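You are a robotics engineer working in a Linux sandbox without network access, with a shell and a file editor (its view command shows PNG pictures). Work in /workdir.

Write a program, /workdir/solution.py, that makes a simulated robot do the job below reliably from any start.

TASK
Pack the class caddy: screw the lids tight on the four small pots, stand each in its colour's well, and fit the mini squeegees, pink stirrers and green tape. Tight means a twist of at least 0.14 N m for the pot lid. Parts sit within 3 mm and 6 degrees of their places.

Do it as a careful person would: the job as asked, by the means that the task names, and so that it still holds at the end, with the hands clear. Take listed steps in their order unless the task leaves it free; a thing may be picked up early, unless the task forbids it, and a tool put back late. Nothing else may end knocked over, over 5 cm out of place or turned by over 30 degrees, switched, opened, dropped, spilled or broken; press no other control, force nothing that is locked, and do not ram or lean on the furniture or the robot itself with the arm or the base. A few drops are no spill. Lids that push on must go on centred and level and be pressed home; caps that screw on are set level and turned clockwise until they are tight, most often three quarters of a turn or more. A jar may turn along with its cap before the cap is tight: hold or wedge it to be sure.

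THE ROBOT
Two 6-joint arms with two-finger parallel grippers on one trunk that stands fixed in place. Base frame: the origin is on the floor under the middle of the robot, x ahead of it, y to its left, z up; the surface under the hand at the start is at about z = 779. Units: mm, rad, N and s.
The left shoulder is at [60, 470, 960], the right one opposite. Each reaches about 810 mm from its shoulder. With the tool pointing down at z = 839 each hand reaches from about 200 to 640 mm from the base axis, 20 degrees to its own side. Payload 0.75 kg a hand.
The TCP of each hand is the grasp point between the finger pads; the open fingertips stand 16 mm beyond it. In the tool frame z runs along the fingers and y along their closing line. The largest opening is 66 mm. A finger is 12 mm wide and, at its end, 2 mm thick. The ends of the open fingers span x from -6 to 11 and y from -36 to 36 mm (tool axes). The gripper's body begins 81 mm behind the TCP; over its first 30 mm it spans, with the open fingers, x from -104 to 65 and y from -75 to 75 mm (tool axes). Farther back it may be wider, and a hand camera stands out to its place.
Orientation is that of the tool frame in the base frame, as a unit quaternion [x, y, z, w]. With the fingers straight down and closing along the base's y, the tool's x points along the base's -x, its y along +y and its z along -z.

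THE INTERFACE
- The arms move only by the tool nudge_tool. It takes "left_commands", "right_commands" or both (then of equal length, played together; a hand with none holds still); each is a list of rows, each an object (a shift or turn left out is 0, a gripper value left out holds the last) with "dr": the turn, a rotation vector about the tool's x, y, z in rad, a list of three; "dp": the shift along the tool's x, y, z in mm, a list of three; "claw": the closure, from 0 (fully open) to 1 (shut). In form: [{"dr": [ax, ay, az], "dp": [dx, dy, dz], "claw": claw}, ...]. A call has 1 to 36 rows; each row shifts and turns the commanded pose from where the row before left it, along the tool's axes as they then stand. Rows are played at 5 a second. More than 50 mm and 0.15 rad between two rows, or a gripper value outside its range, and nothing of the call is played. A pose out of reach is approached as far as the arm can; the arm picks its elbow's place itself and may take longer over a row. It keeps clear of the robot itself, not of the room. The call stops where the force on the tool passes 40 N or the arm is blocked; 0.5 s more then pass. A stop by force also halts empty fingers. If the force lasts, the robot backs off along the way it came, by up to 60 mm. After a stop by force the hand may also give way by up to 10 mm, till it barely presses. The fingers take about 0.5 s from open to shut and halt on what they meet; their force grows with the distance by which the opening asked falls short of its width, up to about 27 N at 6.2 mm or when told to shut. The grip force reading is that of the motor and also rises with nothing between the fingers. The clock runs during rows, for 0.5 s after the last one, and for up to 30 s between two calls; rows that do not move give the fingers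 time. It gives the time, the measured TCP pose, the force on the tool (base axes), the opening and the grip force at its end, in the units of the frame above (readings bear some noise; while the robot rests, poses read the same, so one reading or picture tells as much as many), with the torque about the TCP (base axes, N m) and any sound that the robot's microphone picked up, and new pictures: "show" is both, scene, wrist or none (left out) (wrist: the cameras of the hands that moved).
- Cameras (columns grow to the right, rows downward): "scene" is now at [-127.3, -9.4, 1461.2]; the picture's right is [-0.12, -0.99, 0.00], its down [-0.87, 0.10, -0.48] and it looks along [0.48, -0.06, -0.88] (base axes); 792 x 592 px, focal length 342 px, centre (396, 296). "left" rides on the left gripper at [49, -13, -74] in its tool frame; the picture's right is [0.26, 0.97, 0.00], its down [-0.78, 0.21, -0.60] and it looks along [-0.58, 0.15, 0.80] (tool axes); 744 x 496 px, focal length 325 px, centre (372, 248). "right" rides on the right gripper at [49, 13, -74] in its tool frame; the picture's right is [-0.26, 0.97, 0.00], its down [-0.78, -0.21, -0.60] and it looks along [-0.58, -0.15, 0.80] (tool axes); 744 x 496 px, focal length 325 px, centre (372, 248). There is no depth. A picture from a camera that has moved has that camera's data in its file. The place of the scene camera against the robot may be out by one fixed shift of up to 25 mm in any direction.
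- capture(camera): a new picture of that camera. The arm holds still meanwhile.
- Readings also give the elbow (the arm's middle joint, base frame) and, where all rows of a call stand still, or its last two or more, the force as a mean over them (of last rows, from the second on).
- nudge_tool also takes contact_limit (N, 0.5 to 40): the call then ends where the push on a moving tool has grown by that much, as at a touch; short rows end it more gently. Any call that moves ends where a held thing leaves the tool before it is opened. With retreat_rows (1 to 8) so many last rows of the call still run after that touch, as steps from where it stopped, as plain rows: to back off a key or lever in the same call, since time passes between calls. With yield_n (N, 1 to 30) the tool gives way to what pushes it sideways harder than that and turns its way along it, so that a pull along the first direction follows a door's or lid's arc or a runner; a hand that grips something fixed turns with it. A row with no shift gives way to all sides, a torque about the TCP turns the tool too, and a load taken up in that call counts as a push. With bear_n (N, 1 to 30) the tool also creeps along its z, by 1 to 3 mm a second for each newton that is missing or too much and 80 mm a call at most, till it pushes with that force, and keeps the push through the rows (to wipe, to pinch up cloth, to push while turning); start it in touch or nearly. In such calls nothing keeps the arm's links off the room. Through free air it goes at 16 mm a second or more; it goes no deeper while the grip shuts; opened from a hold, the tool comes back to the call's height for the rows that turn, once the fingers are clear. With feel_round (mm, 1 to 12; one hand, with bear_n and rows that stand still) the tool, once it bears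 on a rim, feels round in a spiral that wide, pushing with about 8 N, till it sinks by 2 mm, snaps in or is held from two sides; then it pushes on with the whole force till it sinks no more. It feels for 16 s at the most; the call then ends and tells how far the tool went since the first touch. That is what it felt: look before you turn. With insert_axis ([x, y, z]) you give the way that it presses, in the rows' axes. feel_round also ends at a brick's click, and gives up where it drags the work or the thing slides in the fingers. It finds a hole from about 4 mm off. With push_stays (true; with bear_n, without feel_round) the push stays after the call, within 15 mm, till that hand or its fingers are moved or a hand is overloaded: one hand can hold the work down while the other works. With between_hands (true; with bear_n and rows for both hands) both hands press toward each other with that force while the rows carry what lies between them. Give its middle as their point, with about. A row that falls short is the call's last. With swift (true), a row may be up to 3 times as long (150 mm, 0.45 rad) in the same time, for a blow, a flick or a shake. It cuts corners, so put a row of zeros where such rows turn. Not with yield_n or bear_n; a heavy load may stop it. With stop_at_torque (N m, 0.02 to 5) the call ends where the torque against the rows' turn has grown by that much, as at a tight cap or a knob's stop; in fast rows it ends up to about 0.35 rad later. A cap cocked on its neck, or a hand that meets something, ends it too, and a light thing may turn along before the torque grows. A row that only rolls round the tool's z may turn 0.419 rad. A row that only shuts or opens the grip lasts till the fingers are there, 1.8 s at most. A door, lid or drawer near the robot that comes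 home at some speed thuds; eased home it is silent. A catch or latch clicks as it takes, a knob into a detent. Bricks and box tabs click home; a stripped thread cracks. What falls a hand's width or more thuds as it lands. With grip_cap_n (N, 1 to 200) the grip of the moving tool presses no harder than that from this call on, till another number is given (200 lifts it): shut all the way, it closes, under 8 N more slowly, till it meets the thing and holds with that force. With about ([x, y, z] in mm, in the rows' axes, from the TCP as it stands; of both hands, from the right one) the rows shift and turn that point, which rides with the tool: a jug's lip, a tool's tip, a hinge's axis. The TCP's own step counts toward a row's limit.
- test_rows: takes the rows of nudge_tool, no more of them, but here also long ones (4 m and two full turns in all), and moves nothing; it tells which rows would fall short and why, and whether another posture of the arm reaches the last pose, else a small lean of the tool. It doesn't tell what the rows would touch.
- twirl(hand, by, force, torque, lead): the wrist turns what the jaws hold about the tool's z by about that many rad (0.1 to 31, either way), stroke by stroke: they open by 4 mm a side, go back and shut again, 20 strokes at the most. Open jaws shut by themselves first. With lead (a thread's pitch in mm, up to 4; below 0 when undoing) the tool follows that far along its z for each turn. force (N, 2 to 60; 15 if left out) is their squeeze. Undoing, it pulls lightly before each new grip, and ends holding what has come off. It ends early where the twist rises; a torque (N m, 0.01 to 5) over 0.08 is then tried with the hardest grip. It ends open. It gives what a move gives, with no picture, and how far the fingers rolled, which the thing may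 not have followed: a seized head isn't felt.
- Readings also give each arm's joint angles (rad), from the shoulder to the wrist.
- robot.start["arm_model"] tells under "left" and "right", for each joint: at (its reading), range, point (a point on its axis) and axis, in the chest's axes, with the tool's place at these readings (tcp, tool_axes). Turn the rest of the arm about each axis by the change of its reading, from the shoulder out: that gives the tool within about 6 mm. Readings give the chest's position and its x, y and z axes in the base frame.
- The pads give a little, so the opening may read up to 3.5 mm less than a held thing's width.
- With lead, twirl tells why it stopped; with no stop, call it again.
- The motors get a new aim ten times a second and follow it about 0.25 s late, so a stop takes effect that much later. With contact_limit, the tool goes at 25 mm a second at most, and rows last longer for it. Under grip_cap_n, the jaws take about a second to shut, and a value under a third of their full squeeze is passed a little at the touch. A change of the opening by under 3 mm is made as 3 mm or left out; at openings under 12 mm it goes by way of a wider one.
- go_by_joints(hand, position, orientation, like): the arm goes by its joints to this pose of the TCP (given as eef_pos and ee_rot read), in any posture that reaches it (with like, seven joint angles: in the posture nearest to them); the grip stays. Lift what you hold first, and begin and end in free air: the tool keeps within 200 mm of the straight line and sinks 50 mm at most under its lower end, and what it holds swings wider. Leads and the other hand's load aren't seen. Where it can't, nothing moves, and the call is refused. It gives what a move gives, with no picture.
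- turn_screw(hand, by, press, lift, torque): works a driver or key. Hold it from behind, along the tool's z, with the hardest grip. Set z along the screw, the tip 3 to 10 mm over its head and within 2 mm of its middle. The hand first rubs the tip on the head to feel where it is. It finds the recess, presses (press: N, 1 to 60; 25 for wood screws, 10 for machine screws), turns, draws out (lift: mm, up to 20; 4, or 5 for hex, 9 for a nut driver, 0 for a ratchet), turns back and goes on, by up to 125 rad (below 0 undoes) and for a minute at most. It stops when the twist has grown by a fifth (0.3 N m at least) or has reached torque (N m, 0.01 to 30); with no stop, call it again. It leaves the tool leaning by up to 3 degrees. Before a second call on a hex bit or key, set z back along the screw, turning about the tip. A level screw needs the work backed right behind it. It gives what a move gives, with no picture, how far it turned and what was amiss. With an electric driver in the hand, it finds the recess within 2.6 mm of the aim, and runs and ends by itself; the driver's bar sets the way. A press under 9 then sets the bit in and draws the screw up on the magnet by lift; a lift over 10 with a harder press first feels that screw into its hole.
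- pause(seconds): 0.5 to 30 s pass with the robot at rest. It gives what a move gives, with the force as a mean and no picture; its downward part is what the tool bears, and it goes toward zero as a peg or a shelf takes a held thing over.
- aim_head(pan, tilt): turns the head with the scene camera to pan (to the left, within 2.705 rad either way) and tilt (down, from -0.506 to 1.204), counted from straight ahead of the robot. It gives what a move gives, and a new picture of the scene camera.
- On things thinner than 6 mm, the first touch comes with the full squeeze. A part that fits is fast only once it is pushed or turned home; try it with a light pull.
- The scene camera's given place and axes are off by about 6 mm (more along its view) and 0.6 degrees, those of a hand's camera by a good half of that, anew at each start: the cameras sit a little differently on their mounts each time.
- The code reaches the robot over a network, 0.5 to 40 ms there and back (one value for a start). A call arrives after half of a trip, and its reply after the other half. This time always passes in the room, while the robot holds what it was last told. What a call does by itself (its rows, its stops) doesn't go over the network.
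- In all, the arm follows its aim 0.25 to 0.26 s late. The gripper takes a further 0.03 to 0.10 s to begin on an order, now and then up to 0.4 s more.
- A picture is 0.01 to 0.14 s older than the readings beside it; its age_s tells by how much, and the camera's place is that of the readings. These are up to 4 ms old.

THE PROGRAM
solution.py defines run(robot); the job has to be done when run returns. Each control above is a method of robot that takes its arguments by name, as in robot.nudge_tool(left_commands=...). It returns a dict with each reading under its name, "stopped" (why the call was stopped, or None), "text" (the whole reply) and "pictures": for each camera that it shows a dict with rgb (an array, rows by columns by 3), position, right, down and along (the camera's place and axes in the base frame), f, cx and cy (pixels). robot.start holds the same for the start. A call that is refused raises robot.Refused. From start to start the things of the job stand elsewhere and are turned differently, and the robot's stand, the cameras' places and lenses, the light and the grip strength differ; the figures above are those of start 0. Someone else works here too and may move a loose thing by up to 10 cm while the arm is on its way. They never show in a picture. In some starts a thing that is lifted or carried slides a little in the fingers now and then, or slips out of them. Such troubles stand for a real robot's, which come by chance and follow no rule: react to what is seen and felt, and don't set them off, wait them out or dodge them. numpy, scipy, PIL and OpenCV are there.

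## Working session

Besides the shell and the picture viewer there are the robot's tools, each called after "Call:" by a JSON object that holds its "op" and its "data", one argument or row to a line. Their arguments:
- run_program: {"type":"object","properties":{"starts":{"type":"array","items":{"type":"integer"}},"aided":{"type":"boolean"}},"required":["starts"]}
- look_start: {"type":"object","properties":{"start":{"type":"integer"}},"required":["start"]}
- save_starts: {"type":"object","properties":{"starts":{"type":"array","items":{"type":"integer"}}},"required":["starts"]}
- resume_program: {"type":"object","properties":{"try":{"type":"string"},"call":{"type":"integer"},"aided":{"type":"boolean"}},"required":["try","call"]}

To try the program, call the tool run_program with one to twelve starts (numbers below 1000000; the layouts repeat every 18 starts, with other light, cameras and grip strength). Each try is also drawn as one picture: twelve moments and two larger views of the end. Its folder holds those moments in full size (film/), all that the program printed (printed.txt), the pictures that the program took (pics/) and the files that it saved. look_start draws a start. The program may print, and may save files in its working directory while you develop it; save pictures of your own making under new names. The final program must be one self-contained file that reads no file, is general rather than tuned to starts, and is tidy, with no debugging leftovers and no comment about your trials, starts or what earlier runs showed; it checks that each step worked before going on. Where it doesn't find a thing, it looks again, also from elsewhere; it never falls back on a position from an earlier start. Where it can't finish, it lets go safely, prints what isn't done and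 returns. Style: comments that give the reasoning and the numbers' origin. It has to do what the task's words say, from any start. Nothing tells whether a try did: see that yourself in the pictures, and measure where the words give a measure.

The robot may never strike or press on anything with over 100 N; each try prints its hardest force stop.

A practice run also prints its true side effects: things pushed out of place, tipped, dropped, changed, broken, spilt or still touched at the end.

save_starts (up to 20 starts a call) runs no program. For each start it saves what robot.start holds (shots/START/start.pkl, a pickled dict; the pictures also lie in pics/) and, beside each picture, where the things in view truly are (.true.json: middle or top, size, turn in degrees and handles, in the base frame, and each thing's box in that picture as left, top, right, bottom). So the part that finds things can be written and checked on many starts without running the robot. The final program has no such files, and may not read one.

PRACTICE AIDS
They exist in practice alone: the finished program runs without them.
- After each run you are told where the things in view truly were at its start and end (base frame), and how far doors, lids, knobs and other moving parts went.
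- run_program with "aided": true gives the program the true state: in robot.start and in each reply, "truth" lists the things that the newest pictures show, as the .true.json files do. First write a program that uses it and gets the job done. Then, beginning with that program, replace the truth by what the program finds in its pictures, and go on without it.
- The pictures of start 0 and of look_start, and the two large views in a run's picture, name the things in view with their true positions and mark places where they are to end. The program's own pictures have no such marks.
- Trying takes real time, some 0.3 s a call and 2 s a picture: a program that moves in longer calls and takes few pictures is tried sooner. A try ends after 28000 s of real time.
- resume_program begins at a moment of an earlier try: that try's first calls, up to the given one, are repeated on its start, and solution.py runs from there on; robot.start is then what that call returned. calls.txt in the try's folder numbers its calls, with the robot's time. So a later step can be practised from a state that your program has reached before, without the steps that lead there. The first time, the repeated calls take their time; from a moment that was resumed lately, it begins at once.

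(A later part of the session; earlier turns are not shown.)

```bash
cd /workdir; cat dev/src/i_survey.py dev/src/j_plan.py
```

```text
# ---------------------------------------------------------------------------------------------
# Surveying the table
# ---------------------------------------------------------------------------------------------

class Survey:
    """Keeps the world's picture of the table up to date, to within a few mm."""

    HEAD_AIMS = [(0.0, 0.95), (0.3, 0.85), (-0.3, 0.85)]  # pan and tilt
    CADDY_SPREAD = [20, 20, 15, 0.012, 0.012, 0.05]  # the head camera's error, as the task gives it
    FOUND, STILL_THERE = 0.26, 0.12  # matches; bare table gives about 0

    def __init__(self, robot, world):
        self.robot, self.world = robot, world
        self.head_aim, self.head_error = self.HEAD_AIMS[0], np.eye(4)
        self.false_leads = []  # (kind, pose) that a close look did not bear out

    def head_view(self):
        for arm in self.world.arms:
            self.world.park(arm)
        picture = self.robot.aim_head(pan=self.head_aim[0], tilt=self.head_aim[1])["pictures"]["scene"]
        return View(picture, self.head_error @ camera_reading(picture))

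    def begin(self):
        """Find the caddy, calibrate the arms on it, and bring the head camera into line with them."""
        self.head_error = np.eye(4)
        for self.head_aim in self.HEAD_AIMS:
            view = self.head_view()
            fit = fit_caddy(view, find_caddy(view), self.CADDY_SPREAD, spans=(3, 2, 2, 2))
            if fit.support > 0.6:
                break
        else:
            raise Setback("the caddy is not in sight")
        middle = view.at_height(view.project(np.zeros((1, 3)), fit.pose), CADDY_TOP)[0]
        self.world.set_caddy(shift(*middle) @ turn(Z, yaw_of(fit.pose)))
        Calibration(self.world).run()
        fit = fit_caddy(self.head_view(), fit.pose, self.CADDY_SPREAD, spans=(3, 2, 2, 2))
        if fit.support < 0.6:
            raise Setback("the caddy was moved during the calibration")
        self.head_error = self.world.caddy @ inverse(fit.pose)

    def update(self):
        """Look over the table with the head. What it misses, the hands look for from above."""
        world, view = self.world, self.head_view()
        self.check_caddy(view)
        for thing in world.things:
            if thing.slot is not None and thing.pose is None and world.block is not None:
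                thing.pose = world.block @ thing.slot
            if thing.packed: say('  packed',thing.name,self.still_there(view, thing)) if not self.still_there(view, thing) else 0
        loose = [thing for thing in world.things if thing.seat is None and thing.grasp is None]
        lost = [thing for thing in loose if not self.still_there(view, thing)]
        racked = [thing for thing in loose if thing.slot is not None]
        if racked and all(thing in lost for thing in racked) and self.find_block(view, racked):
            lost = [thing for thing in lost if thing not in racked]
        near = {thing: world.caddy if thing.pose is None else thing.pose for thing in lost}
        for thing in lost:
            thing.pose = None
        for view in itertools.chain([view], self.hand_views()):
            for thing in lost:
                if thing.pose is None:
                    self.locate(view, thing, near[thing])
            if all(thing.pose is not None for thing in lost):
                break
        if world.area is None:
            world.area = Delaunay(np.vstack([carry(thing.pose, circle(22, 0))[:, :2] for thing in world.standing()]
                                            + [carry(world.caddy, MARKS)[:, :2]]))

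    def hand_views(self):
        for arm in self.world.arms:
            side = np.sign(arm.shoulder[Y])
            for x, y in (-130, 40), (-110, 230), (70, 210):  # round the caddy, on the arm's side
                point = np.r_[origin(self.world.caddy)[:2] + [x, side * y], TABLE]
                postures = self.world.viewpoints(arm, point, 20, (260, 340))
                if len(postures):
                    steepest = np.argmin(apart(arm.camera(postures), shift(*point)))
                    self.world.travel(arm, postures[steepest], [HEADROOM])
                    yield hand_view(arm)
            self.world.park(arm)

    def check_caddy(self, view):
        world = self.world
        for thing in world.standing():
            view.hide(thing.shape.points, thing.pose, 1)
        spread = [20, 20, 0.5, 0.003, 0.003, 0.1]
        fit = fit_caddy(view, world.caddy, spread, spans=(2, 2, 2))
        if fit.support < 0.6:
            view.hidden[:] = 0
            poses = world.caddy @ combine(grid((-120, 120), (-120, 120), 4), turn(Z, np.linspace(-0.3, 0.3, 13)))
            moved = fit_caddy(view, best_caddy_pose(view, poses), spread, spans=(3, 2, 2, 2))
            fit = max(fit, moved, key=lambda each: each.count)
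        if np.abs(carry(fit.pose, MARKS) - carry(world.caddy, MARKS)).max() > 4:
            world.set_caddy(fit.pose)
        view.hidden[:] = 0

    def still_there(self, view, thing):
        if thing.pose is None:
            return False
        poses = grid((-20, 20), (-20, 20), 4) @ thing.pose
        scores, near = match(view, thing.clearest() if thing.seat is not None else thing, poses, thing.floor()), apart(poses, thing.pose) < 9
        return scores[near].max() > max(self.STILL_THERE, 0.7 * scores.max())

    def find_block(self, view, racked):
        """The block is wood on wood, so it is found by the parts that stand in it."""
        top, first = TABLE + BLOCK_SIZE[Z], racked[0]
        places = TABLE_GRID @ shift(z=top + first.slot[Z, 3])
        places = places[sample(view.likeness(first.kind), view.project(np.zeros((1, 3)), places))[:, 0] > 0.3]
        poses = combine(places, spins(72)) @ inverse(first.slot)
        for thing in racked:
            poses = poses[worth_matching(view, thing, poses @ thing.slot)] if len(poses) else poses
        if not len(poses):
            return False
        scores = np.mean([match(view, thing, poses @ thing.slot, top + 1.5) for thing in racked], 0)
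        if self.world.block is not None:  # one or two parts say little about its turn
            scores -= 0.1 * np.abs(yaw_of(inverse(self.world.block) @ poses))
        if scores.max() < self.FOUND:
            return False
        self.world.set_block(poses[np.argmax(scores)])
        return True

    def locate(self, view, thing, near):
        """Search the whole table for a thing. From afar a round one looks alike standing or lying,
        so that is left to the close look before it is gripped."""
        if thing.slot is not None and self.world.block is None:
            self.find_block(view, [part for part in self.world.things if part.slot is not None])
            return
        attitudes = [thing.shape.upright] if thing.shape.is_round else spins(24) @ thing.shape.lying
        poses = np.concatenate([each[worth_matching(view, thing, each)] for each in (TABLE_GRID @ a for a in attitudes)])
        for name, lead in self.false_leads:
            poses = poses[(apart(poses, lead) > 20) | (name != thing.name)]
        if len(poses):
            scores = match(view, thing, poses)
            poses, scores = poses[scores > self.FOUND], scores[scores > self.FOUND]
        if len(poses):
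            free = self.world.room(thing, poses) > -8
            if free.any():  # of equal matches, the nearer is the likelier
                thing.pose = poses[free][np.argmax((scores - apart(poses, near) / 4000)[free])]
                thing.slot = None


# ---------------------------------------------------------------------------------------------
# Planning grips
# ---------------------------------------------------------------------------------------------
# Many a thing is out of reach of the arm that can get to its place, or can be gripped there only
# in another way than where it stands. It is then put down on the way and gripped anew.

PAD = shift(0.5, 0, 9)  # where a thing is held: 7 mm from the fingertips, in the middle of the pads
UPRIGHT = frame(np.zeros(3), [[0, 1, 0], [1, 0, 0], [0, 0, -1]])  # a thing hanging straight in the fingers
GRASPS = PAD @ turn(Y, np.radians(np.arange(-67.5, 68, 7.5))) @ UPRIGHT
TIP_GAP = 1.5  # the fingertips keep this far off the surface
LOOK_BACK, LIFT = 48.0, 34.0  # room needed back along the fingers, for a look, and straight up
RELEASE = 6.0  # the fingers open by only this much to let go, so as not to push the neighbours
RELAY_COST = 8.0  # costs count roughly as so many per cent of risk
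TIP_BALLS = hand_balls(40)[hand_balls(40)[:, Z] > 8]


def lean_of(grasp):
    """How far a held thing's foot points from the fingers' line toward the camera's side."""
    return np.arctan2(-grasp[..., X, Z], -grasp[..., Z, Z])


def any_grip(arm, grasp):
    return 0.0


def opening_for(thing):
    return min(thing.shape.width + 20, OPEN)


def clear_of(tool, level):
    """The tool pose(s), raised where the fingertips would touch a surface."""
    lowest = np.min(carry(tool, TIP_BALLS[:, :3])[..., Z] - TIP_BALLS[:, 3], -1)
    return shift(z=np.maximum(level + TIP_GAP - lowest, 0)) @ tool


def shortfall(value, enough):
    """A cost that rises from 0, where there is enough of something, to 6 where there is none."""
    return np.where(value > 0, 6 * np.square(np.maximum(1 - value / enough, 0)), np.inf)


def strain(arm, tools):
    """The cost of a posture near the joints' limits, the worst over the first axis."""
    q = arm.solve(tools)
    margins = np.minimum(q - JOINT_MIN, JOINT_MAX - q)
    cost = shortfall(margins - 0.03, 0.25).sum(-1).max(0) + np.square(q[0, ..., SWIVEL] / 1.5)
    return np.where(np.abs(q - q[0]).max((0, -1)) < 0.9, cost, np.inf)  # no flip of the wrist


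def crowding(tools, width, boxes, level=TABLE):
    """The cost of coming close to things, the worst over the first axis. The body is farther
    from the camera's sight than the fingers are, so it gets more room."""
    boxes = [box for box in boxes if box.distance(origin(tools)).min() < 240]
    fingers = gaps(tools, hand_balls(width)[len(BODY_BALLS):], boxes).min(0)
    body = gaps(tools, BODY_BALLS, boxes).min(0)
    enough = np.array([TIP_GAP if box.top <= level + 0.1 else 9 for box in boxes])  # the tips work just over level
    return (shortfall(fingers, enough) + shortfall(body - 2, 14)).sum(-1)


def comings_and_goings(tool):
    return np.stack([tool, tool @ shift(z=-LOOK_BACK), shift(z=LIFT) @ tool, tool @ shift(z=-LOOK_BACK / 2)])


def free_places(world, thing):
    """Where a thing can be put down, with a cost for standing close to others."""
    shape = thing.shape
    spots = grid((180, 720), (-450, 450), 25 if shape.is_round else 35)
    places = spots @ shape.upright if shape.is_round else combine(spots, spins(12) @ shape.lying)
    corners = carry(places, shape.points[::len(shape.points) // 16])[..., :2]
    places = places[np.all(world.area.find_simplex(corners) >= 0, 1)]
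    costs = shortfall(world.room(thing, places) - 6, 50)
    return places[costs < np.inf], costs[costs < np.inf]


class Leg:
    """The first leg of the best way to take a thing to a goal: which arm, and its tool's poses
    at the start and at the end. level is the surface at the goal, and preference(arm, grasp) an
    extra cost of arriving there like that. With rest, a held thing has to be put down first."""

    START, GOAL = 0, 1

    def __init__(self, world, thing, goal, level, preference, rest=False):
        hands = [(arm, grasp) for arm in world.arms for grasp in GRASPS]
        held = [(arm, thing.grasp) for arm in world.arms if arm.load is thing]
        hands += held
        relays, tolls = free_places(world, thing)
        places = np.concatenate([[thing.pose, goal], relays])
        tolls = np.r_[np.inf, 0, tolls + RELAY_COST]
        levels = np.r_[max(TABLE, thing.shape.foot(thing.pose)), level, np.full(len(relays), TABLE)]

        # Axes of tools and costs: place, hand, turn of the thing about its own axis.
        tools = np.stack([clear_of(places[:, None] @ thing.shape.alike @ inverse(grasp), levels[:, None])
                          for _, grasp in hands], 1)
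        tilts = np.pi - tilt_of(tools)
        costs = np.where(tilts < 1.2, np.square(tilts / (0.3 if thing.shape is OPEN_POT else 0.8)), np.inf)
        for i, (arm, grasp) in enumerate(hands):
            open_ = costs[:, i] < np.inf
            costs[:, i][open_] += strain(arm, comings_and_goings(tools[:, i][open_])[:3])
            costs[self.GOAL, i] += preference(arm, grasp)
        if held:
            costs[self.START], costs[self.START, -1] = np.inf, 0
            costs[self.GOAL, -1] += np.inf if rest else 0

        # Crowding is slow to reckon, so it is added only at places that a best route calls at.
        checked, boxes = {self.START} if held else set(), world.obstacles(but=[thing])
        while True:
            route, hand = self.best_route(costs.min(-1), tolls, thing)
            if checked.issuperset(route):
                break
            for place in set(route) - checked:
                open_ = costs[place] < np.inf
                width = thing.shape.width + RELEASE if place == self.GOAL else opening_for(thing)
                costs[place][open_] += crowding(comings_and_goings(tools[place][open_]), width, boxes, levels[place])
                checked.add(place)

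        self.arm, self.is_last = hands[hand][0], route[1] == self.GOAL
        q = self.arm.q
        ends = []
        for place in route[len(held):2]:  # of equally good turns, the one that the arm is nearest to
            postures = np.nan_to_num(self.arm.solve(tools[place, hand]))
            spin = np.argmin(costs[place, hand] + 0.3 * np.abs(postures - q).max(-1))
            q = postures[spin]
            ends.append((tools[place, hand, spin], places[place] @ thing.shape.alike[spin]))
        (self.pick, _), (self.place, self.pose) = ends[0], ends[-1]

    def best_route(self, costs, tolls, thing):
        to_go = np.where(np.arange(len(costs)) == self.GOAL, 0, np.inf)
        for _ in range(4):
            arriving = costs + (tolls + to_go)[:, None]
            leaving = costs + arriving.min(0)
            to_go = leaving.min(1)
            to_go[self.GOAL] = 0
        if to_go[self.START] == np.inf:
            raise Setback(f"no grip takes the {thing.name} to its place")
        route = [self.START]
        while route[-1] != self.GOAL:
            route.append(np.argmin(arriving[:, np.argmin(leaving[route[-1]])]))
        self.cost = to_go[self.START]
        return route, np.argmin(leaving[self.START])
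```

```bash
cd /workdir; cat dev/src/k_hands.py dev/src/l_pack.py
```

```text
# ---------------------------------------------------------------------------------------------
# Handling things
# ---------------------------------------------------------------------------------------------

# How far a thing may be from where it is expected, as a step in its own axes.
SPREAD_UPRIGHT = [10, 10, 0.7, 0.005, 0.005, 0.01]
SPREAD_IN_HOLDER = [10, 10, 0.7, 0.04, 0.02, 0.06]
SPREAD_LYING = [10, 0.7, 10, 0.01, 0.3, 0.01]
SPREAD_HELD = [0.4, 2.5, 2.5, 0.06, 0.012, 0.012]  # the pads leave it three ways to slide
GOOD_FIT = 0.4  # the share of an outline that must lie on edges; labels and glare take the rest


def best_fit(view, thing, tries, spread, floor=0.0):
    """Fit a thing, beginning at the best of many poses; None if it is not there."""
    tries = tries[worth_matching(view, thing, tries)] if len(tries) > 1000 else tries
    if not len(tries):
        return None
    fit = fit_thing(view, thing, tries[np.argmax(match(view, thing, tries, floor))], spread, floor=floor)
    return fit if fit.support > GOOD_FIT and match(view, thing, fit.pose[None], floor)[0] > 0.15 else None


class Hands:
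    def __init__(self, world, survey):
        self.world, self.survey = world, survey

    def sight(self, view, thing):
        """Find a standing thing in a close view, to a part of a mm, and tell how it stands."""
        shape, pose, eye = thing.shape, thing.pose, origin(view.camera)
        for other in self.world.standing(but=[thing]):
            if length(origin(other.pose) - eye) < length(origin(pose) - eye):
                view.hide(other.shape.points, other.pose)
        nearby, middle = grid((-24, 24), (-24, 24), 3), shape.points.mean(0)
        if thing.slot is not None or thing.seat is not None:
            guesses = [(combine(nearby, pose @ turn(Z, np.array([-0.15, 0, 0.15]))), SPREAD_IN_HOLDER)]
        else:
            there = nearby @ shift(*carry(pose, middle[None])[0, :2]) @ turn(Z, yaw_of(pose))
            lying = spins(24) @ shift(*-carry(shape.lying, middle[None])[0, :2]) @ shape.lying
            same_way = np.abs(yaw_of(lying)) < np.pi / 2
            guesses = ([(there @ shape.upright, SPREAD_UPRIGHT), (combine(there, lying), SPREAD_LYING)] if shape.is_round
                       else [(combine(there, lying[way]), SPREAD_LYING) for way in (same_way, ~same_way)])
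        seen = thing if thing.seat is None else thing.clearest()
        fits = [fit for tries, spread in guesses if (fit := best_fit(view, seen, tries, spread, thing.floor()))]
        if not fits:
            self.survey.false_leads.append((thing.name, pose))
            thing.pose = thing.seat = None
            raise Setback(f"the {thing.name} is not where it was seen")
        found = max(fits, key=lambda fit: fit.support - 0.1 * (shape.is_round and tilt_of(fit.pose) > 1)).pose
        if thing.slot is not None:  # the block and the other parts in it go along
            self.world.set_block(shift(*origin(found - self.world.block @ thing.slot)[:2]) @ self.world.block)
        thing.pose = found

    def check_hold(self, arm):
        if not arm.holds(arm.load.shape):
            raise Setback(f"the {arm.load.name} is not in the {arm.side} hand")

    def sight_load(self, view, arm, floor=0.0):
        """Measure how the thing sits in the fingers, since it may have slid."""
        thing, seen = arm.load, arm.load.clearest()
        self.check_hold(arm)
        guess = arm.pose @ thing.grasp
        fit = fit_thing(view, seen, guess, SPREAD_HELD, floor=floor)
        if fit.support < 0.75:
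            slides = turn(Y, np.pi / 2) @ grid((-12, 12), (-12, 12), 2) @ turn(Y, -np.pi / 2)
            tries = guess @ combine(slides, turn(X, np.linspace(-0.6, 0.6, 25)))
            slid = best_fit(view, seen, tries, SPREAD_HELD, floor)
            fit = slid if slid and slid.count > 1.2 * fit.count else fit
        if fit.support > GOOD_FIT:
            if seen is not thing:  # the rest of it is now known well enough to find its edges
                fit = fit_thing(view, thing, fit.pose, SPREAD_HELD, floor=floor, spans=(3, 2, 2))
            thing.grasp = inverse(arm.pose) @ fit.pose
        view.hide(thing.shape.points, arm.pose @ thing.grasp)

    def pick(self, arm, thing, tool):
        """Grip a thing and lift it clear. False if it stands otherwise than the plan has it."""
        world, planned = self.world, thing.pose
        world.park(world.other(arm))
        arm.grip(opening_for(thing))
        world.travel(arm, arm.solve(tool @ shift(z=-LOOK_BACK)))
        self.sight(hand_view(arm), thing)
        change = step_between(planned, thing.pose)
        if length(change[:3]) > 8 or length(change[3:]) > 0.15:
            return False
        # The tool takes over the thing's place and heading; a tilt of the fit is mostly error.
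        tool = thing.pose @ inverse(planned) @ tool
        tool = clear_of(tool, max(TABLE, thing.shape.foot(thing.pose)) - 0.01)
        arm.slide(tool @ shift(z=-18))
        arm.settle(tool @ shift(z=-18), 1.5)
        arm.slide(tool, learn=False)
        if step_between(arm.pose, tool)[Z] > 3.5:
            raise Setback(f"the fingers met something on their way to the {thing.name}")
        arm.settle(tool, 1.0, tries=3)
        arm.grip(thing.shape.width - 5 if thing is world.tape else 0)  # the tape's card core may give
        grasp = inverse(arm.pose) @ thing.pose
        square = shift(grasp[X, 3], 0, grasp[Z, 3]) @ turn(Y, lean_of(grasp)) @ UPRIGHT
        if not arm.holds(thing.shape):
            raise Setback(f"the {arm.side} hand missed the {thing.name}")
        rise = 15 + (0 if thing.slot is None and thing.seat is None else BLOCK_DEPTH)  # the deepest of the holes
        arm.load, thing.grasp, thing.slot, thing.seat = thing, square, None, None
        arm.slide(shift(z=rise) @ arm.pose)
        self.check_hold(arm)
        self.survey.false_leads = [lead for lead in self.survey.false_leads if lead[0] != thing.name]
        return True

    def let_go(self, arm):
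        thing = arm.load
        thing.pose = arm.pose @ thing.grasp
        arm.grip(thing.shape.width + RELEASE)
        arm.load = thing.grasp = None
        arm.slide(arm.pose @ shift(z=-LOOK_BACK))

    def put_down(self, arm, pose):
        thing, world = arm.load, self.world
        world.travel(arm, arm.solve(shift(z=20) @ pose @ inverse(thing.grasp)))
        self.sight_load(hand_view(arm), arm)
        tool = clear_of(pose @ inverse(thing.grasp), TABLE)
        arm.slide(shift(z=5) @ tool)
        arm.settle(shift(z=5) @ tool, 1.5)
        arm.slide(tool, learn=False)
        self.let_go(arm)
        thing.pose = shift(*(origin(thing.pose) - origin(pose))[:2]) @ pose

    def set_aside(self, arm):
        """Put what a hand holds down at a free place nearby."""
        thing = arm.load
        places, tolls = free_places(self.world, thing)
        tolls += apart(places, arm.pose) / 100
        try:
            pose = Leg(self.world, thing, places[np.argmin(tolls)], TABLE, any_grip, rest=True).pose
        except Setback:  # it is held too straight to be laid flat, so it goes down as it hangs
            hanging = thing.shape.resting(frame(np.zeros(3), (arm.pose @ thing.grasp)[:3, :3]))
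            places = shift(*origin(places)[:, :2].T) @ hanging
            pose = places[np.argmin(tolls + strain(arm, (places @ inverse(thing.grasp))[None]))]
        self.put_down(arm, pose)

    def back_off(self, arm):
        """After a setback, get a hand clear of what it was working on."""
        arm.play([{}])  # for a fresh reading of the fingers
        thing = arm.load
        if thing is not None and not arm.holds(thing.shape):
            thing.pose = shift(*origin(arm.pose)[:2]) @ thing.shape.lying  # where to search first
            arm.load = thing.grasp = None
        if is_parked(arm):
            return
        if arm.load is None:
            arm.grip(arm.width + RELEASE)
            arm.slide(arm.pose @ shift(z=-LOOK_BACK))
        else:
            arm.slide(shift(z=LIFT) @ arm.pose)

    def easiest(self, things, goal, level, preference):
        """Of things that are alike, the one that is easiest to take to the goal."""
        costs, trouble = {}, Setback(f"no {things[0].name} is in sight")
        for thing in things:
            if thing.grasp is not None:
                return thing
            if thing.pose is not None:
                try:
                    costs[thing] = Leg(self.world, thing, goal, level, preference).cost
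                except Setback as setback:  # hemmed in for now
                    trouble = setback
        if not costs:
            raise trouble
        return min(costs, key=costs.get)

    def bring(self, thing, goal, level, preference):
        """Get a thing into a hand that can take it to the goal. Gives the last leg of its way."""
        for arm in self.world.arms:
            if arm.load not in (None, thing):
                self.set_aside(arm)
        for _ in range(12):
            leg = Leg(self.world, thing, goal, level, preference)
            if thing.grasp is None:
                self.pick(leg.arm, thing, leg.pick)
            elif leg.is_last:
                return leg
            else:
                self.put_down(leg.arm, leg.pose)
        raise Setback(f"the {thing.name} would not sit right in a hand")


# ---------------------------------------------------------------------------------------------
# Fitting things into the caddy
# ---------------------------------------------------------------------------------------------

HOVER = 3.0  # the last look is taken with the thing this far over its hole


def well_of(pot):
    return shift(*WELLS[pot.colour], SHUT_POT.grip_height - HOLE_DEPTH)


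def tip_in_sight(arm, grasp):
    """A thin part whose foot leans away from the camera is hidden by its own head."""
    return 15.0 * (lean_of(grasp) < -0.2)


def sight_caddy(view, world, seat):
    """Place the caddy as this view has it. Marks near the seat count most, so that what is wrong
    with the arm's calibration is the same for the seat and for the thing above it."""
    for thing in world.standing():
        view.hide(thing.shape.points, thing.pose)
    weights = 0.2 + 1 / (1 + np.square(length(MARKS[:, :2] - origin(seat)[:2]) / 25))
    start = best_caddy_pose(view, world.caddy @ grid((-8, 8), (-8, 8), 1))
    fit = fit_caddy(view, world.caddy, [4, 4, 0.8, 0.004, 0.004, 0.02], start, (5, 4, 3, 2, 2), weights)
    if fit.support < GOOD_FIT or fit.count < 20:
        say('  caddy fit',fit.support,fit.count)
        raise Setback("the caddy is not where it was seen")
    world.set_caddy(fit.pose)
    return fit.pose


class Fitting:
    """Takes a thing to its seat: by eye as far as that goes, and then by feel.
    Heights are those of the thing's foot over the mouth of its hole, or the top of its peg."""

    def __init__(self, hands, things, seat):
        world, preference = hands.world, any_grip if things[0].shape.is_round else tip_in_sight
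        self.hands, self.world, self.seat = hands, world, seat
        self.thing = hands.easiest(things, world.caddy @ seat, CADDY_TOP, preference)
        leg = hands.bring(self.thing, world.caddy @ seat, CADDY_TOP, preference)
        self.arm, self.caddy = leg.arm, world.caddy
        self.depth = PEG_HEIGHT if self.thing is world.tape else HOLE_DEPTH
        self.foot = shift(z=-self.thing.shape.grip_height)
        self.mouth = inverse(self.caddy) @ leg.pose @ self.foot @ shift(z=self.depth)  # turned as the arm likes it

    def tool_at(self, height, x=0.0, y=0.0):
        return self.caddy @ self.mouth @ shift(x, y, height) @ inverse(self.thing.grasp @ self.foot)

    def foot_place(self):
        return origin(inverse(self.caddy @ self.mouth) @ self.arm.pose @ self.thing.grasp @ self.foot)

    def look(self, floor=0.0):
        view = hand_view(self.arm)
        self.hands.sight_load(view, self.arm, floor)
        self.caddy = sight_caddy(view, self.world, self.seat)

    def enter(self):
        """Get the foot into the mouth. The arm goes astray by a mm or so on its way down, more than
        the holes allow; on the rim it then presses with some 5 N and feels round in a spiral."""
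        arm = self.arm
        arm.settle(self.tool_at(HOVER), 0.6, origin(self.thing.grasp @ self.foot))
        self.look()
        self.t=['hover', self.foot_place()]
        if length(self.foot_place()[:2]) > 1.5:
            return False
        arm.slide(self.tool_at(-4.5), learn=False)
        self.t+=['down', self.foot_place()]
        if self.foot_place()[Z] > -3:
            share = np.linspace(0.25, 1, 12)
            angles = np.arange(12) * np.pi / 3
            spiral = self.tool_at(-3.5 - 2.5 * share, 2 * share * np.cos(angles), 2 * share * np.sin(angles))
            arm.follow(arm.solve(spiral), learn=False)
            self.t+=['weave', self.foot_place()]
        return self.foot_place()[Z] < -3

    def push_home(self):
        """The thing may slide up in the fingers rather than into the hole, so the picture decides."""
        for _ in range(2):
            self.arm.slide(self.tool_at(-self.depth - 2), learn=False)
            self.look(CADDY_TOP + 1.5)
            self.t+=['home', self.foot_place()]
            if not -self.depth + 2.5 < self.foot_place()[Z] < -3:
                break
        return self.foot_place()[Z] < -self.depth + 2.5

    def check_seat(self):
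        thing, view = self.thing, hand_view(self.arm)
        fit = fit_thing(view, thing.clearest(), thing.pose, [1.5, 1.5, 4, 0.05, 0.05, 0.03], floor=thing.floor())
        miss = step_between(sight_caddy(view, self.world, self.seat) @ self.seat, fit.pose)
        say('  seat',miss,'%.2f'%fit.support)
        if fit.support < GOOD_FIT or miss[Z] > 3 or length(miss[3:5]) > 0.1:
            raise Setback(f"the {thing.name} does not sit right")
        thing.packed = True

    def run(self):
        arm, thing = self.arm, self.thing
        self.world.travel(arm, arm.solve(self.tool_at(14)))
        self.look()
        for _ in range(8):
            ok=self.enter() and self.push_home()
            say(' ',*self.t,'lean %.2f'%lean_of(thing.grasp))
            if ok:
                break
            arm.slide(shift(z=max(HOVER - self.foot_place()[Z], 0)) @ arm.pose, learn=False)
        else:
            if thing.shape.is_round:
                self.hands.set_aside(arm)  # for a fresh grip
            raise Setback(f"the {thing.name} would not go into its place")
        thing.seat = self.seat
        self.hands.let_go(arm)
        thing.pose = self.world.caddy @ self.seat
        self.check_seat()
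```

```bash
cd /workdir; cat dev/src/m_lids.py dev/src/n_job.py dev/wrap.py
```

```text
# ---------------------------------------------------------------------------------------------
# Screwing the lids on
# ---------------------------------------------------------------------------------------------

LID_SET, LID_SEATED = 37.0, 33.0  # height of the lid's middle: set on the neck, and screwed down
STROKE = (-2.85, 2.85)  # of the wrist's roll; rising is clockwise, seen from above
PRESS = 7.0  # N, keeps the lid in its thread
TWIST = 0.28  # N m; twice what the task asks, as the reading of it is rough
FIRM_TWIST = 0.19  # still safely tight, if it is read several times running
SEAL = 0.5  # N m for each rad that a seated lid is turned on


def bearing(arm, poses):
    return np.arctan2(*(origin(poses) - arm.shoulder).T[[Y, X]])


def wound_back(arm, places, grasp):
    """The tool, straight down and with its wrist rolled back, that holds a round thing at a place."""
    grasp = shift(*origin(grasp)) @ UPRIGHT
    places = shift(*origin(places).T) @ turn(Z, bearing(arm, places) + np.pi / 2)
    roll = np.nan_to_num(arm.solve(places @ inverse(grasp))[..., ROLL])
    return places @ turn(Z, roll - STROKE[0]) @ inverse(grasp)


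def level_grip_by(twister):
    return lambda arm, grasp: 0.0 if arm is twister and abs(lean_of(grasp)) < 0.1 else np.inf


def over(pot, height):
    return pot.pose @ shift(z=height - pot.shape.grip_height)


class Lidder:
    """One hand sets the lid and runs it down. On the table the pot begins to turn along before
    the lid is tight, so it is then lifted by the lid and the other hand holds it for the rest."""

    def __init__(self, hands):
        self.hands, self.world = hands, hands.world

    def twisting_cost(self, arm, pot, places):
        """The cost of turning a lid all the way round, with the fingers straight down."""
        tools = shift(*origin(places)[:, :2].T, TABLE + LID_SEATED + 11) @ turn(Z, bearing(arm, places)) @ DOWN
        costs = strain(arm, np.stack([tools, shift(z=LOOK_BACK) @ tools]))
        boxes = self.world.obstacles(but=[pot])
        for i in np.flatnonzero(costs < np.inf):
            costs[i] += crowding((tools[i] @ spins(16))[:, None], 56, boxes)[0]
        return costs

    def prepare(self, pot):
        """See that the pot stands where an arm can twist its lid, and give that arm."""
        world, hands = self.world, self.hands
        for _ in range(3):
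            costs = [self.twisting_cost(arm, pot, pot.pose[None])[0] for arm in world.arms]
            if min(costs) < RELAY_COST / 2 and tilt_of(pot.pose) < 0.3:
                return world.arms[np.argmin(costs)]
            places, tolls = free_places(world, pot)
            tolls += apart(places, pot.pose) / 100
            tolls += np.min([self.twisting_cost(arm, pot, places) for arm in world.arms], 0)
            leg = hands.bring(pot, places[np.argmin(tolls)], TABLE, any_grip)
            hands.put_down(leg.arm, leg.pose)
        raise Setback(f"there is no room to turn a lid on the {pot.name}")

    def set_lid(self, arm, pot):
        world, hands = self.world, self.hands

        def tool_at(height):
            return wound_back(arm, over(pot, height), lid.grasp)

        lid = hands.easiest(world.lids, over(pot, LID_SET), TABLE, level_grip_by(arm))
        for _ in range(4):
            hands.bring(lid, over(pot, LID_SET), TABLE, level_grip_by(arm))
            # From straight above the lid would hide the pot, so the hand stands back from it.
            asides = shift(z=np.arange(0, 80, 10)) @ tool_at(LID_SET + 18) @ shift(x=-42)
            free = gaps(asides, world.balls(arm), world.obstacles()).min(-1) > 8
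            world.travel(arm, arm.solve(asides[np.argmax(free)]))
            view, planned = hand_view(arm), pot.pose
            hands.sight_load(view, arm)
            hands.sight(view, pot)

            if apart(planned, pot.pose) > 15 or tilt_of(pot.pose) > 0.3:
                raise Setback(f"the {pot.name} has been moved")
            world.travel(arm, arm.solve(tool_at(LID_SET + 16)))
            for _ in range(2):
                arm.settle(tool_at(LID_SET + 8), 0.8, origin(lid.grasp))
                arm.slide(tool_at(LID_SET - 3), learn=False)
                say('  set',origin(inverse(over(pot,LID_SET))@arm.pose@lid.grasp),'grasp',origin(lid.grasp),'%.2f'%lean_of(lid.grasp))
                if (arm.pose @ lid.grasp)[Z, 3] < over(pot, LID_SET + 2.5)[Z, 3]:  # on the rim it is 5 mm higher
                    return lid
                arm.slide(shift(z=6) @ arm.pose, learn=False)
        raise Setback(f"the lid would not go onto the {pot.name}")

    @staticmethod
    def roll(arm, angle, press=0.0):
        """Roll the wrist alone, while the other joints keep their place and press along the tool."""
        aim = arm.q + arm.jacobian(arm.q)[Z] * press / 1000 / STIFFNESS
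        arm.send([aim, np.r_[aim[:ROLL], angle]])

    def wind_back(self, arm):
        """Let go of the lid, roll back for another stroke and grip it again."""
        self.roll(arm, arm.q[ROLL])
        arm.grip(56)
        self.roll(arm, STROKE[0])
        arm.grip(0)
        self.hands.check_hold(arm)

    def run_down(self, arm):
        """Two strokes make 1.8 turns, and a lid is seated after about 1.2. The pot may be lifted
        by it once it has gone half of the way down."""
        before = arm.pose[Z, 3]
        self.roll(arm, STROKE[1], PRESS)
        for _ in range(3):
            self.wind_back(arm)
            self.roll(arm, STROKE[1], PRESS)
            say('  sank %.1f'%(before-arm.pose[Z,3]))
            if before - arm.pose[Z, 3] > (LID_SET - LID_SEATED) / 2:
                break
        self.roll(arm, arm.q[ROLL])

    def meeting(self, arm, pot):
        """The nearest and lowest place where the other hand can grip the pot from the side:
        the pot's place, and that hand's pose as seen from there."""
        world, holder = self.world, self.world.other(arm)
        heights = TABLE + SHUT_POT.grip_height + np.arange(70, 200, 20)
        places = combine(grid((250, 600), (-250, 250), 50), shift(z=heights))
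        twists = wound_back(arm, places, pot.grasp)
        costs = strain(arm, twists[None] @ turn(Z, -STROKE[0]))
        costs += apart(places, arm.pose) / 150 + (origin(places)[:, Z] - TABLE) / 40
        # The holder's fingers lie level, its camera below, its pads well under the lid's fingertips.
        headings = turn(Z, bearing(holder, places)[:, None] + np.linspace(-1.2, 1.2, 9))
        holds = shift(z=9 - SHUT_POT.grip_height) @ headings @ turn(Y, np.pi / 2) @ shift(z=-4)
        ways = places[:, None] @ holds @ shift(z=np.array([0, -35, -70]))[:, None, None]
        costs = costs[:, None] + strain(holder, ways)
        for place, heading in zip(*np.unravel_index(np.argsort(costs, None), costs.shape)):
            if costs[place, heading] == np.inf:
                break
            way, twister = ways[:, place, heading], world.arm_boxes(arm, arm.solve(twists[place]))
            if (gaps(way, hand_balls(OPEN), world.obstacles()).min() > 15 and gaps(way, BODY_BALLS, twister).min() > 15
                    and gaps(twists[place] @ spins(8), world.balls(arm), world.obstacles()).min() > 15):
                return places[place], holds[place, heading]
        raise Setback("the hands have no room to meet")

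    def twist_by(self, arm, angle):
        """Roll on, and give the wrist's torque: the mean of its reading and of what its lag says."""
        if arm.q[ROLL] + angle > STROKE[1]:
            self.wind_back(arm)
        self.roll(arm, arm.q[ROLL] + angle)
        reading = -np.dot(arm.reply[arm.side + "_ft_torque"], arm.pose[:3, Z])
        return (reading + (arm.aim_q[ROLL] - arm.q[ROLL]) * STIFFNESS[ROLL]) / 2

    def twist_tight(self, arm, pot, friction):
        twists = [0.0]
        # A weak grip may slip a little short of TWIST, and the lid would then walk out of the fingers.
        while twists[-1] < TWIST and min(twists[-4:]) < FIRM_TWIST:
            if len(twists) > 50:
                raise Setback(f"the lid of the {pot.name} does not get tight")
            twists.append(self.twist_by(arm, np.clip(0.7 * (TWIST - twists[-1]) / SEAL, 0.1, 0.3)) - friction)
        say('  twists',np.array(twists[1:]),'friction %.2f'%friction)
        self.roll(arm, arm.q[ROLL])

    def tighten(self, arm, pot):
        world, holder = self.world, self.world.other(arm)
        place, hold = self.meeting(arm, pot)
        arm.slide(shift(z=15) @ arm.pose)
        world.travel(arm, arm.solve(wound_back(arm, place, pot.grasp)))
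        self.hands.sight_load(hand_view(arm), arm)
        arm.slide(wound_back(arm, place, pot.grasp))
        friction = np.mean([self.twist_by(arm, 0.1) for _ in range(3)])  # the wrist's own, as it turns freely
        hold = shift(*origin(arm.pose @ pot.grasp)) @ hold
        holder.grip(OPEN)
        world.travel(holder, holder.solve(hold @ shift(z=-70)))
        holder.settle(hold @ shift(z=-35), 2)
        holder.settle(hold, 1.5)
        holder.grip(0)
        if not holder.holds(OPEN_POT):
            if holder.width < 5 and arm.holds(LID):  # there is nothing under the lid
                arm.load = Thing("lid", LID)
                arm.load.pose, arm.load.grasp = over(pot, LID_SET), pot.grasp
                world.lids.append(arm.load)
                pot.reshape(OPEN_POT)
                pot.grasp = None
            raise Setback(f"the {holder.side} hand missed the {pot.name}")
        self.twist_tight(arm, pot, friction)
        pot.tight = True
        holder.grip(OPEN)
        holder.slide(holder.pose @ shift(z=-70))
        world.park(holder)

    def shut(self, pot):
        world, hands = self.world, self.hands
        if pot.pose is None:
            raise Setback(f"the {pot.name} is not in sight")
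        arm = self.prepare(pot)
        if pot.shape is OPEN_POT:
            lid = self.set_lid(arm, pot)
            world.lids.remove(lid)
            pot.reshape(SHUT_POT)
            arm.load, pot.grasp = pot, lid.grasp
            self.run_down(arm)
        else:
            hands.bring(pot, pot.pose, TABLE, level_grip_by(arm))
        self.tighten(arm, pot)
        hands.put_down(arm, Leg(world, pot, world.caddy @ well_of(pot), CADDY_TOP, any_grip, rest=True).pose)


# ---------------------------------------------------------------------------------------------
# The job
# ---------------------------------------------------------------------------------------------

class Job:
    TRIES, ROUNDS = 5, 2

    def __init__(self, robot):
        self.world = World([Arm(robot, side) for side in ("left", "right")])
        self.survey = Survey(robot, self.world)
        self.hands = Hands(self.world, self.survey)
        self.lidder = Lidder(self.hands)
        self.setbacks = (Setback, robot.Refused)
        world = self.world
        # Each seat, with its name and the things that may go there.
        self.seats = [(f"stand the {pot.name} in its well", well_of(pot), [pot]) for pot in world.pots]
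        for parts in world.squeegees, world.stirrers:
            kind, height = parts[0].kind, parts[0].shape.grip_height - HOLE_DEPTH
            self.seats += [(f"fit {kind} {i + 1}", shift(*slot, height), parts) for i, slot in enumerate(SLOTS[kind])]
        self.seats.append(("fit the tape", shift(*PEG, TAPE.grip_height), [world.tape]))

    def open_steps(self):
        """The steps that are not done, in the task's order: their names, and what to call."""
        steps = [(f"tighten a lid on the {pot.name}", partial(self.lidder.shut, pot))
                 for pot in self.world.pots if not pot.tight]
        return steps + [(name, partial(self.pack, things, seat)) for name, seat, things in self.seats
                        if not any(thing.packed and thing.seat is seat for thing in things)]

    def pack(self, things, seat):
        if things[0].kind == "pot" and not things[0].tight:
            raise Setback("its lid is not tight")
        there = [thing for thing in things if thing.seat is seat]
        Fitting(self.hands, there or [thing for thing in things if thing.seat is None], seat).run()

    def attempt(self, name, *actions):
        """Do some actions. After a setback the hands back off, the empty one first, as it may
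        be holding what the other one carries."""
        try:
            for action in actions:
                action()
            return True
        except self.setbacks as setback:
            print(f"{name}: {setback}")
            say('SETBACK',[f.name for f in traceback.extract_tb(setback.__traceback__)][2:])
        for arm in sorted(self.world.arms, key=lambda arm: arm.load is not None):
            try:
                self.hands.back_off(arm)
            except self.setbacks as setback:
                print(f"backing off: {setback}")
        return False

    def work(self):
        failures = Counter()
        for allowed in self.TRIES * np.arange(1, self.ROUNDS + 1):
            while steps := [step for step in self.open_steps() if failures[step[0]] < allowed]:
                name, action = steps[0]
                say(name)
                failures[name] += not self.attempt(name, self.survey.update, action)
            self.survey.false_leads.clear()

    def clear_hands(self):
        for arm in self.world.arms:
            if arm.load is not None:
                self.hands.set_aside(arm)
            self.world.park(arm)

    def run(self):
        if any(self.attempt("find the caddy", self.survey.begin) for _ in range(self.TRIES)):
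            self.work()
        any(self.attempt("clear the hands", self.clear_hands) for _ in range(self.TRIES))
        for name, _ in self.open_steps():
            print("Not done:", name)


def run(robot):
    Job(robot).run()


# ===== development only =====
import pickle, time as _time, traceback
np.set_printoptions(precision=2, suppress=True, linewidth=200)
import builtins
_notes=[]
def print(*a): _notes.append(' '.join(map(str,a)))
class Spy:
    def __init__(s,robot):
        s._r=robot; s.log=[]; s.start=robot.start; s.Refused=robot.Refused; s.world=None; s.notes=[]; s.last=robot.start
        s._add('start',{},robot.start)
    def _add(s,name,args,r):
        d={k:v for k,v in r.items() if k not in('pictures','text')}
        d['pictures']={c:{**{k:v for k,v in p.items() if k!='rgb'},'jpg':cv2.imencode('.png',p['rgb'],[cv2.IMWRITE_PNG_COMPRESSION,1])[1]} for c,p in r.get('pictures',{}).items()}
        d['more']=[l for l in r.get('text','').split('\n') if not l.startswith(('left_','right_','chest','head pan','time:','left joints','right joints'))]
        d['name']=name; d['args']={k:(len(v) if k.endswith('commands') else v) for k,v in args.items()}
        w=s.world
        if w is not None:
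            d['arms']={a.side:dict(q=a.q.copy(),aim_q=a.aim_q.copy(),errors=a.errors.copy(),width=a.width,trim=a.trim.copy()) for a in w.arms}
            d['world']=dict(caddy=w.caddy,block=w.block,things=[(t.kind,t.colour,t.shape is SHUT_POT,t.pose,t.grasp,t.seat) for t in w.things])
        d['stack']=[f.name for f in traceback.extract_stack()[:-2] if f.name not in('<module>','call')][-7:]
        s.log.append(d)
        if 'time' in r: s.last=r
        if r.get('stopped'): print('   !! call',len(s.log)-1,r['stopped'][:150])
        for l in d['more']:
            if 'thud' in l or 'crack' in l or 'sound' in l or 'click' in l: print('   !! call',len(s.log)-1,l[:150])
    def __getattr__(s,name):
        def call(**k):
            r=getattr(s._r,name)(**k); s._add(name,k,r); return r
        return call
SPY=None
_winit=World.__init__
def _w(self,arms): _winit(self,arms); SPY.world=self
World.__init__=_w
def truth(name,r=None): return [t for t in (r or SPY.last).get('truth',[]) if name in t['name']]
def say(*a): print('[%d %.0f]'%(len(SPY.log)-1,SPY.last['time']),*a)
_run=globals().get('run')
def run(robot):
    global SPY
    SPY=Spy(robot); t=_time.process_time()
    try: (globals().get('main') or _run)(SPY)
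    finally:
        pickle.dump(SPY.log,open('log.pkl','wb')); say('end; cpu %.0f'%(_time.process_time()-t),'pictures',sum(len(d['pictures']) for d in SPY.log))
        open('notes.txt','w').write('\n'.join(_notes)+'\n'); builtins.print('setbacks',sum('SETBACK' in n for n in _notes),'not done',sum('Not done' in n for n in _notes))
def fill_from_truth(w,T):
    P=lambda t,z:shift(t['centre'][0],t['centre'][1],z)@turn(Z,np.radians(t['yaw']))
    for kind,L in(('pot lid',w.lids),('squeegee',w.squeegees),('stirrer',w.stirrers),('tape',[w.tape])):
        for x,t in zip(L,[t for t in T if kind in t['name']]): x.pose=P(t,t['centre'][2]-t['size'][2]/2+x.shape.grip_height)
    for x in w.pots:
        for t in T:
            if x.colour+' paste' in t['name']: x.pose=P(t,TABLE+17)
    for t in T:
        if 'block' in t['name']: w.block=P(t,808)
```

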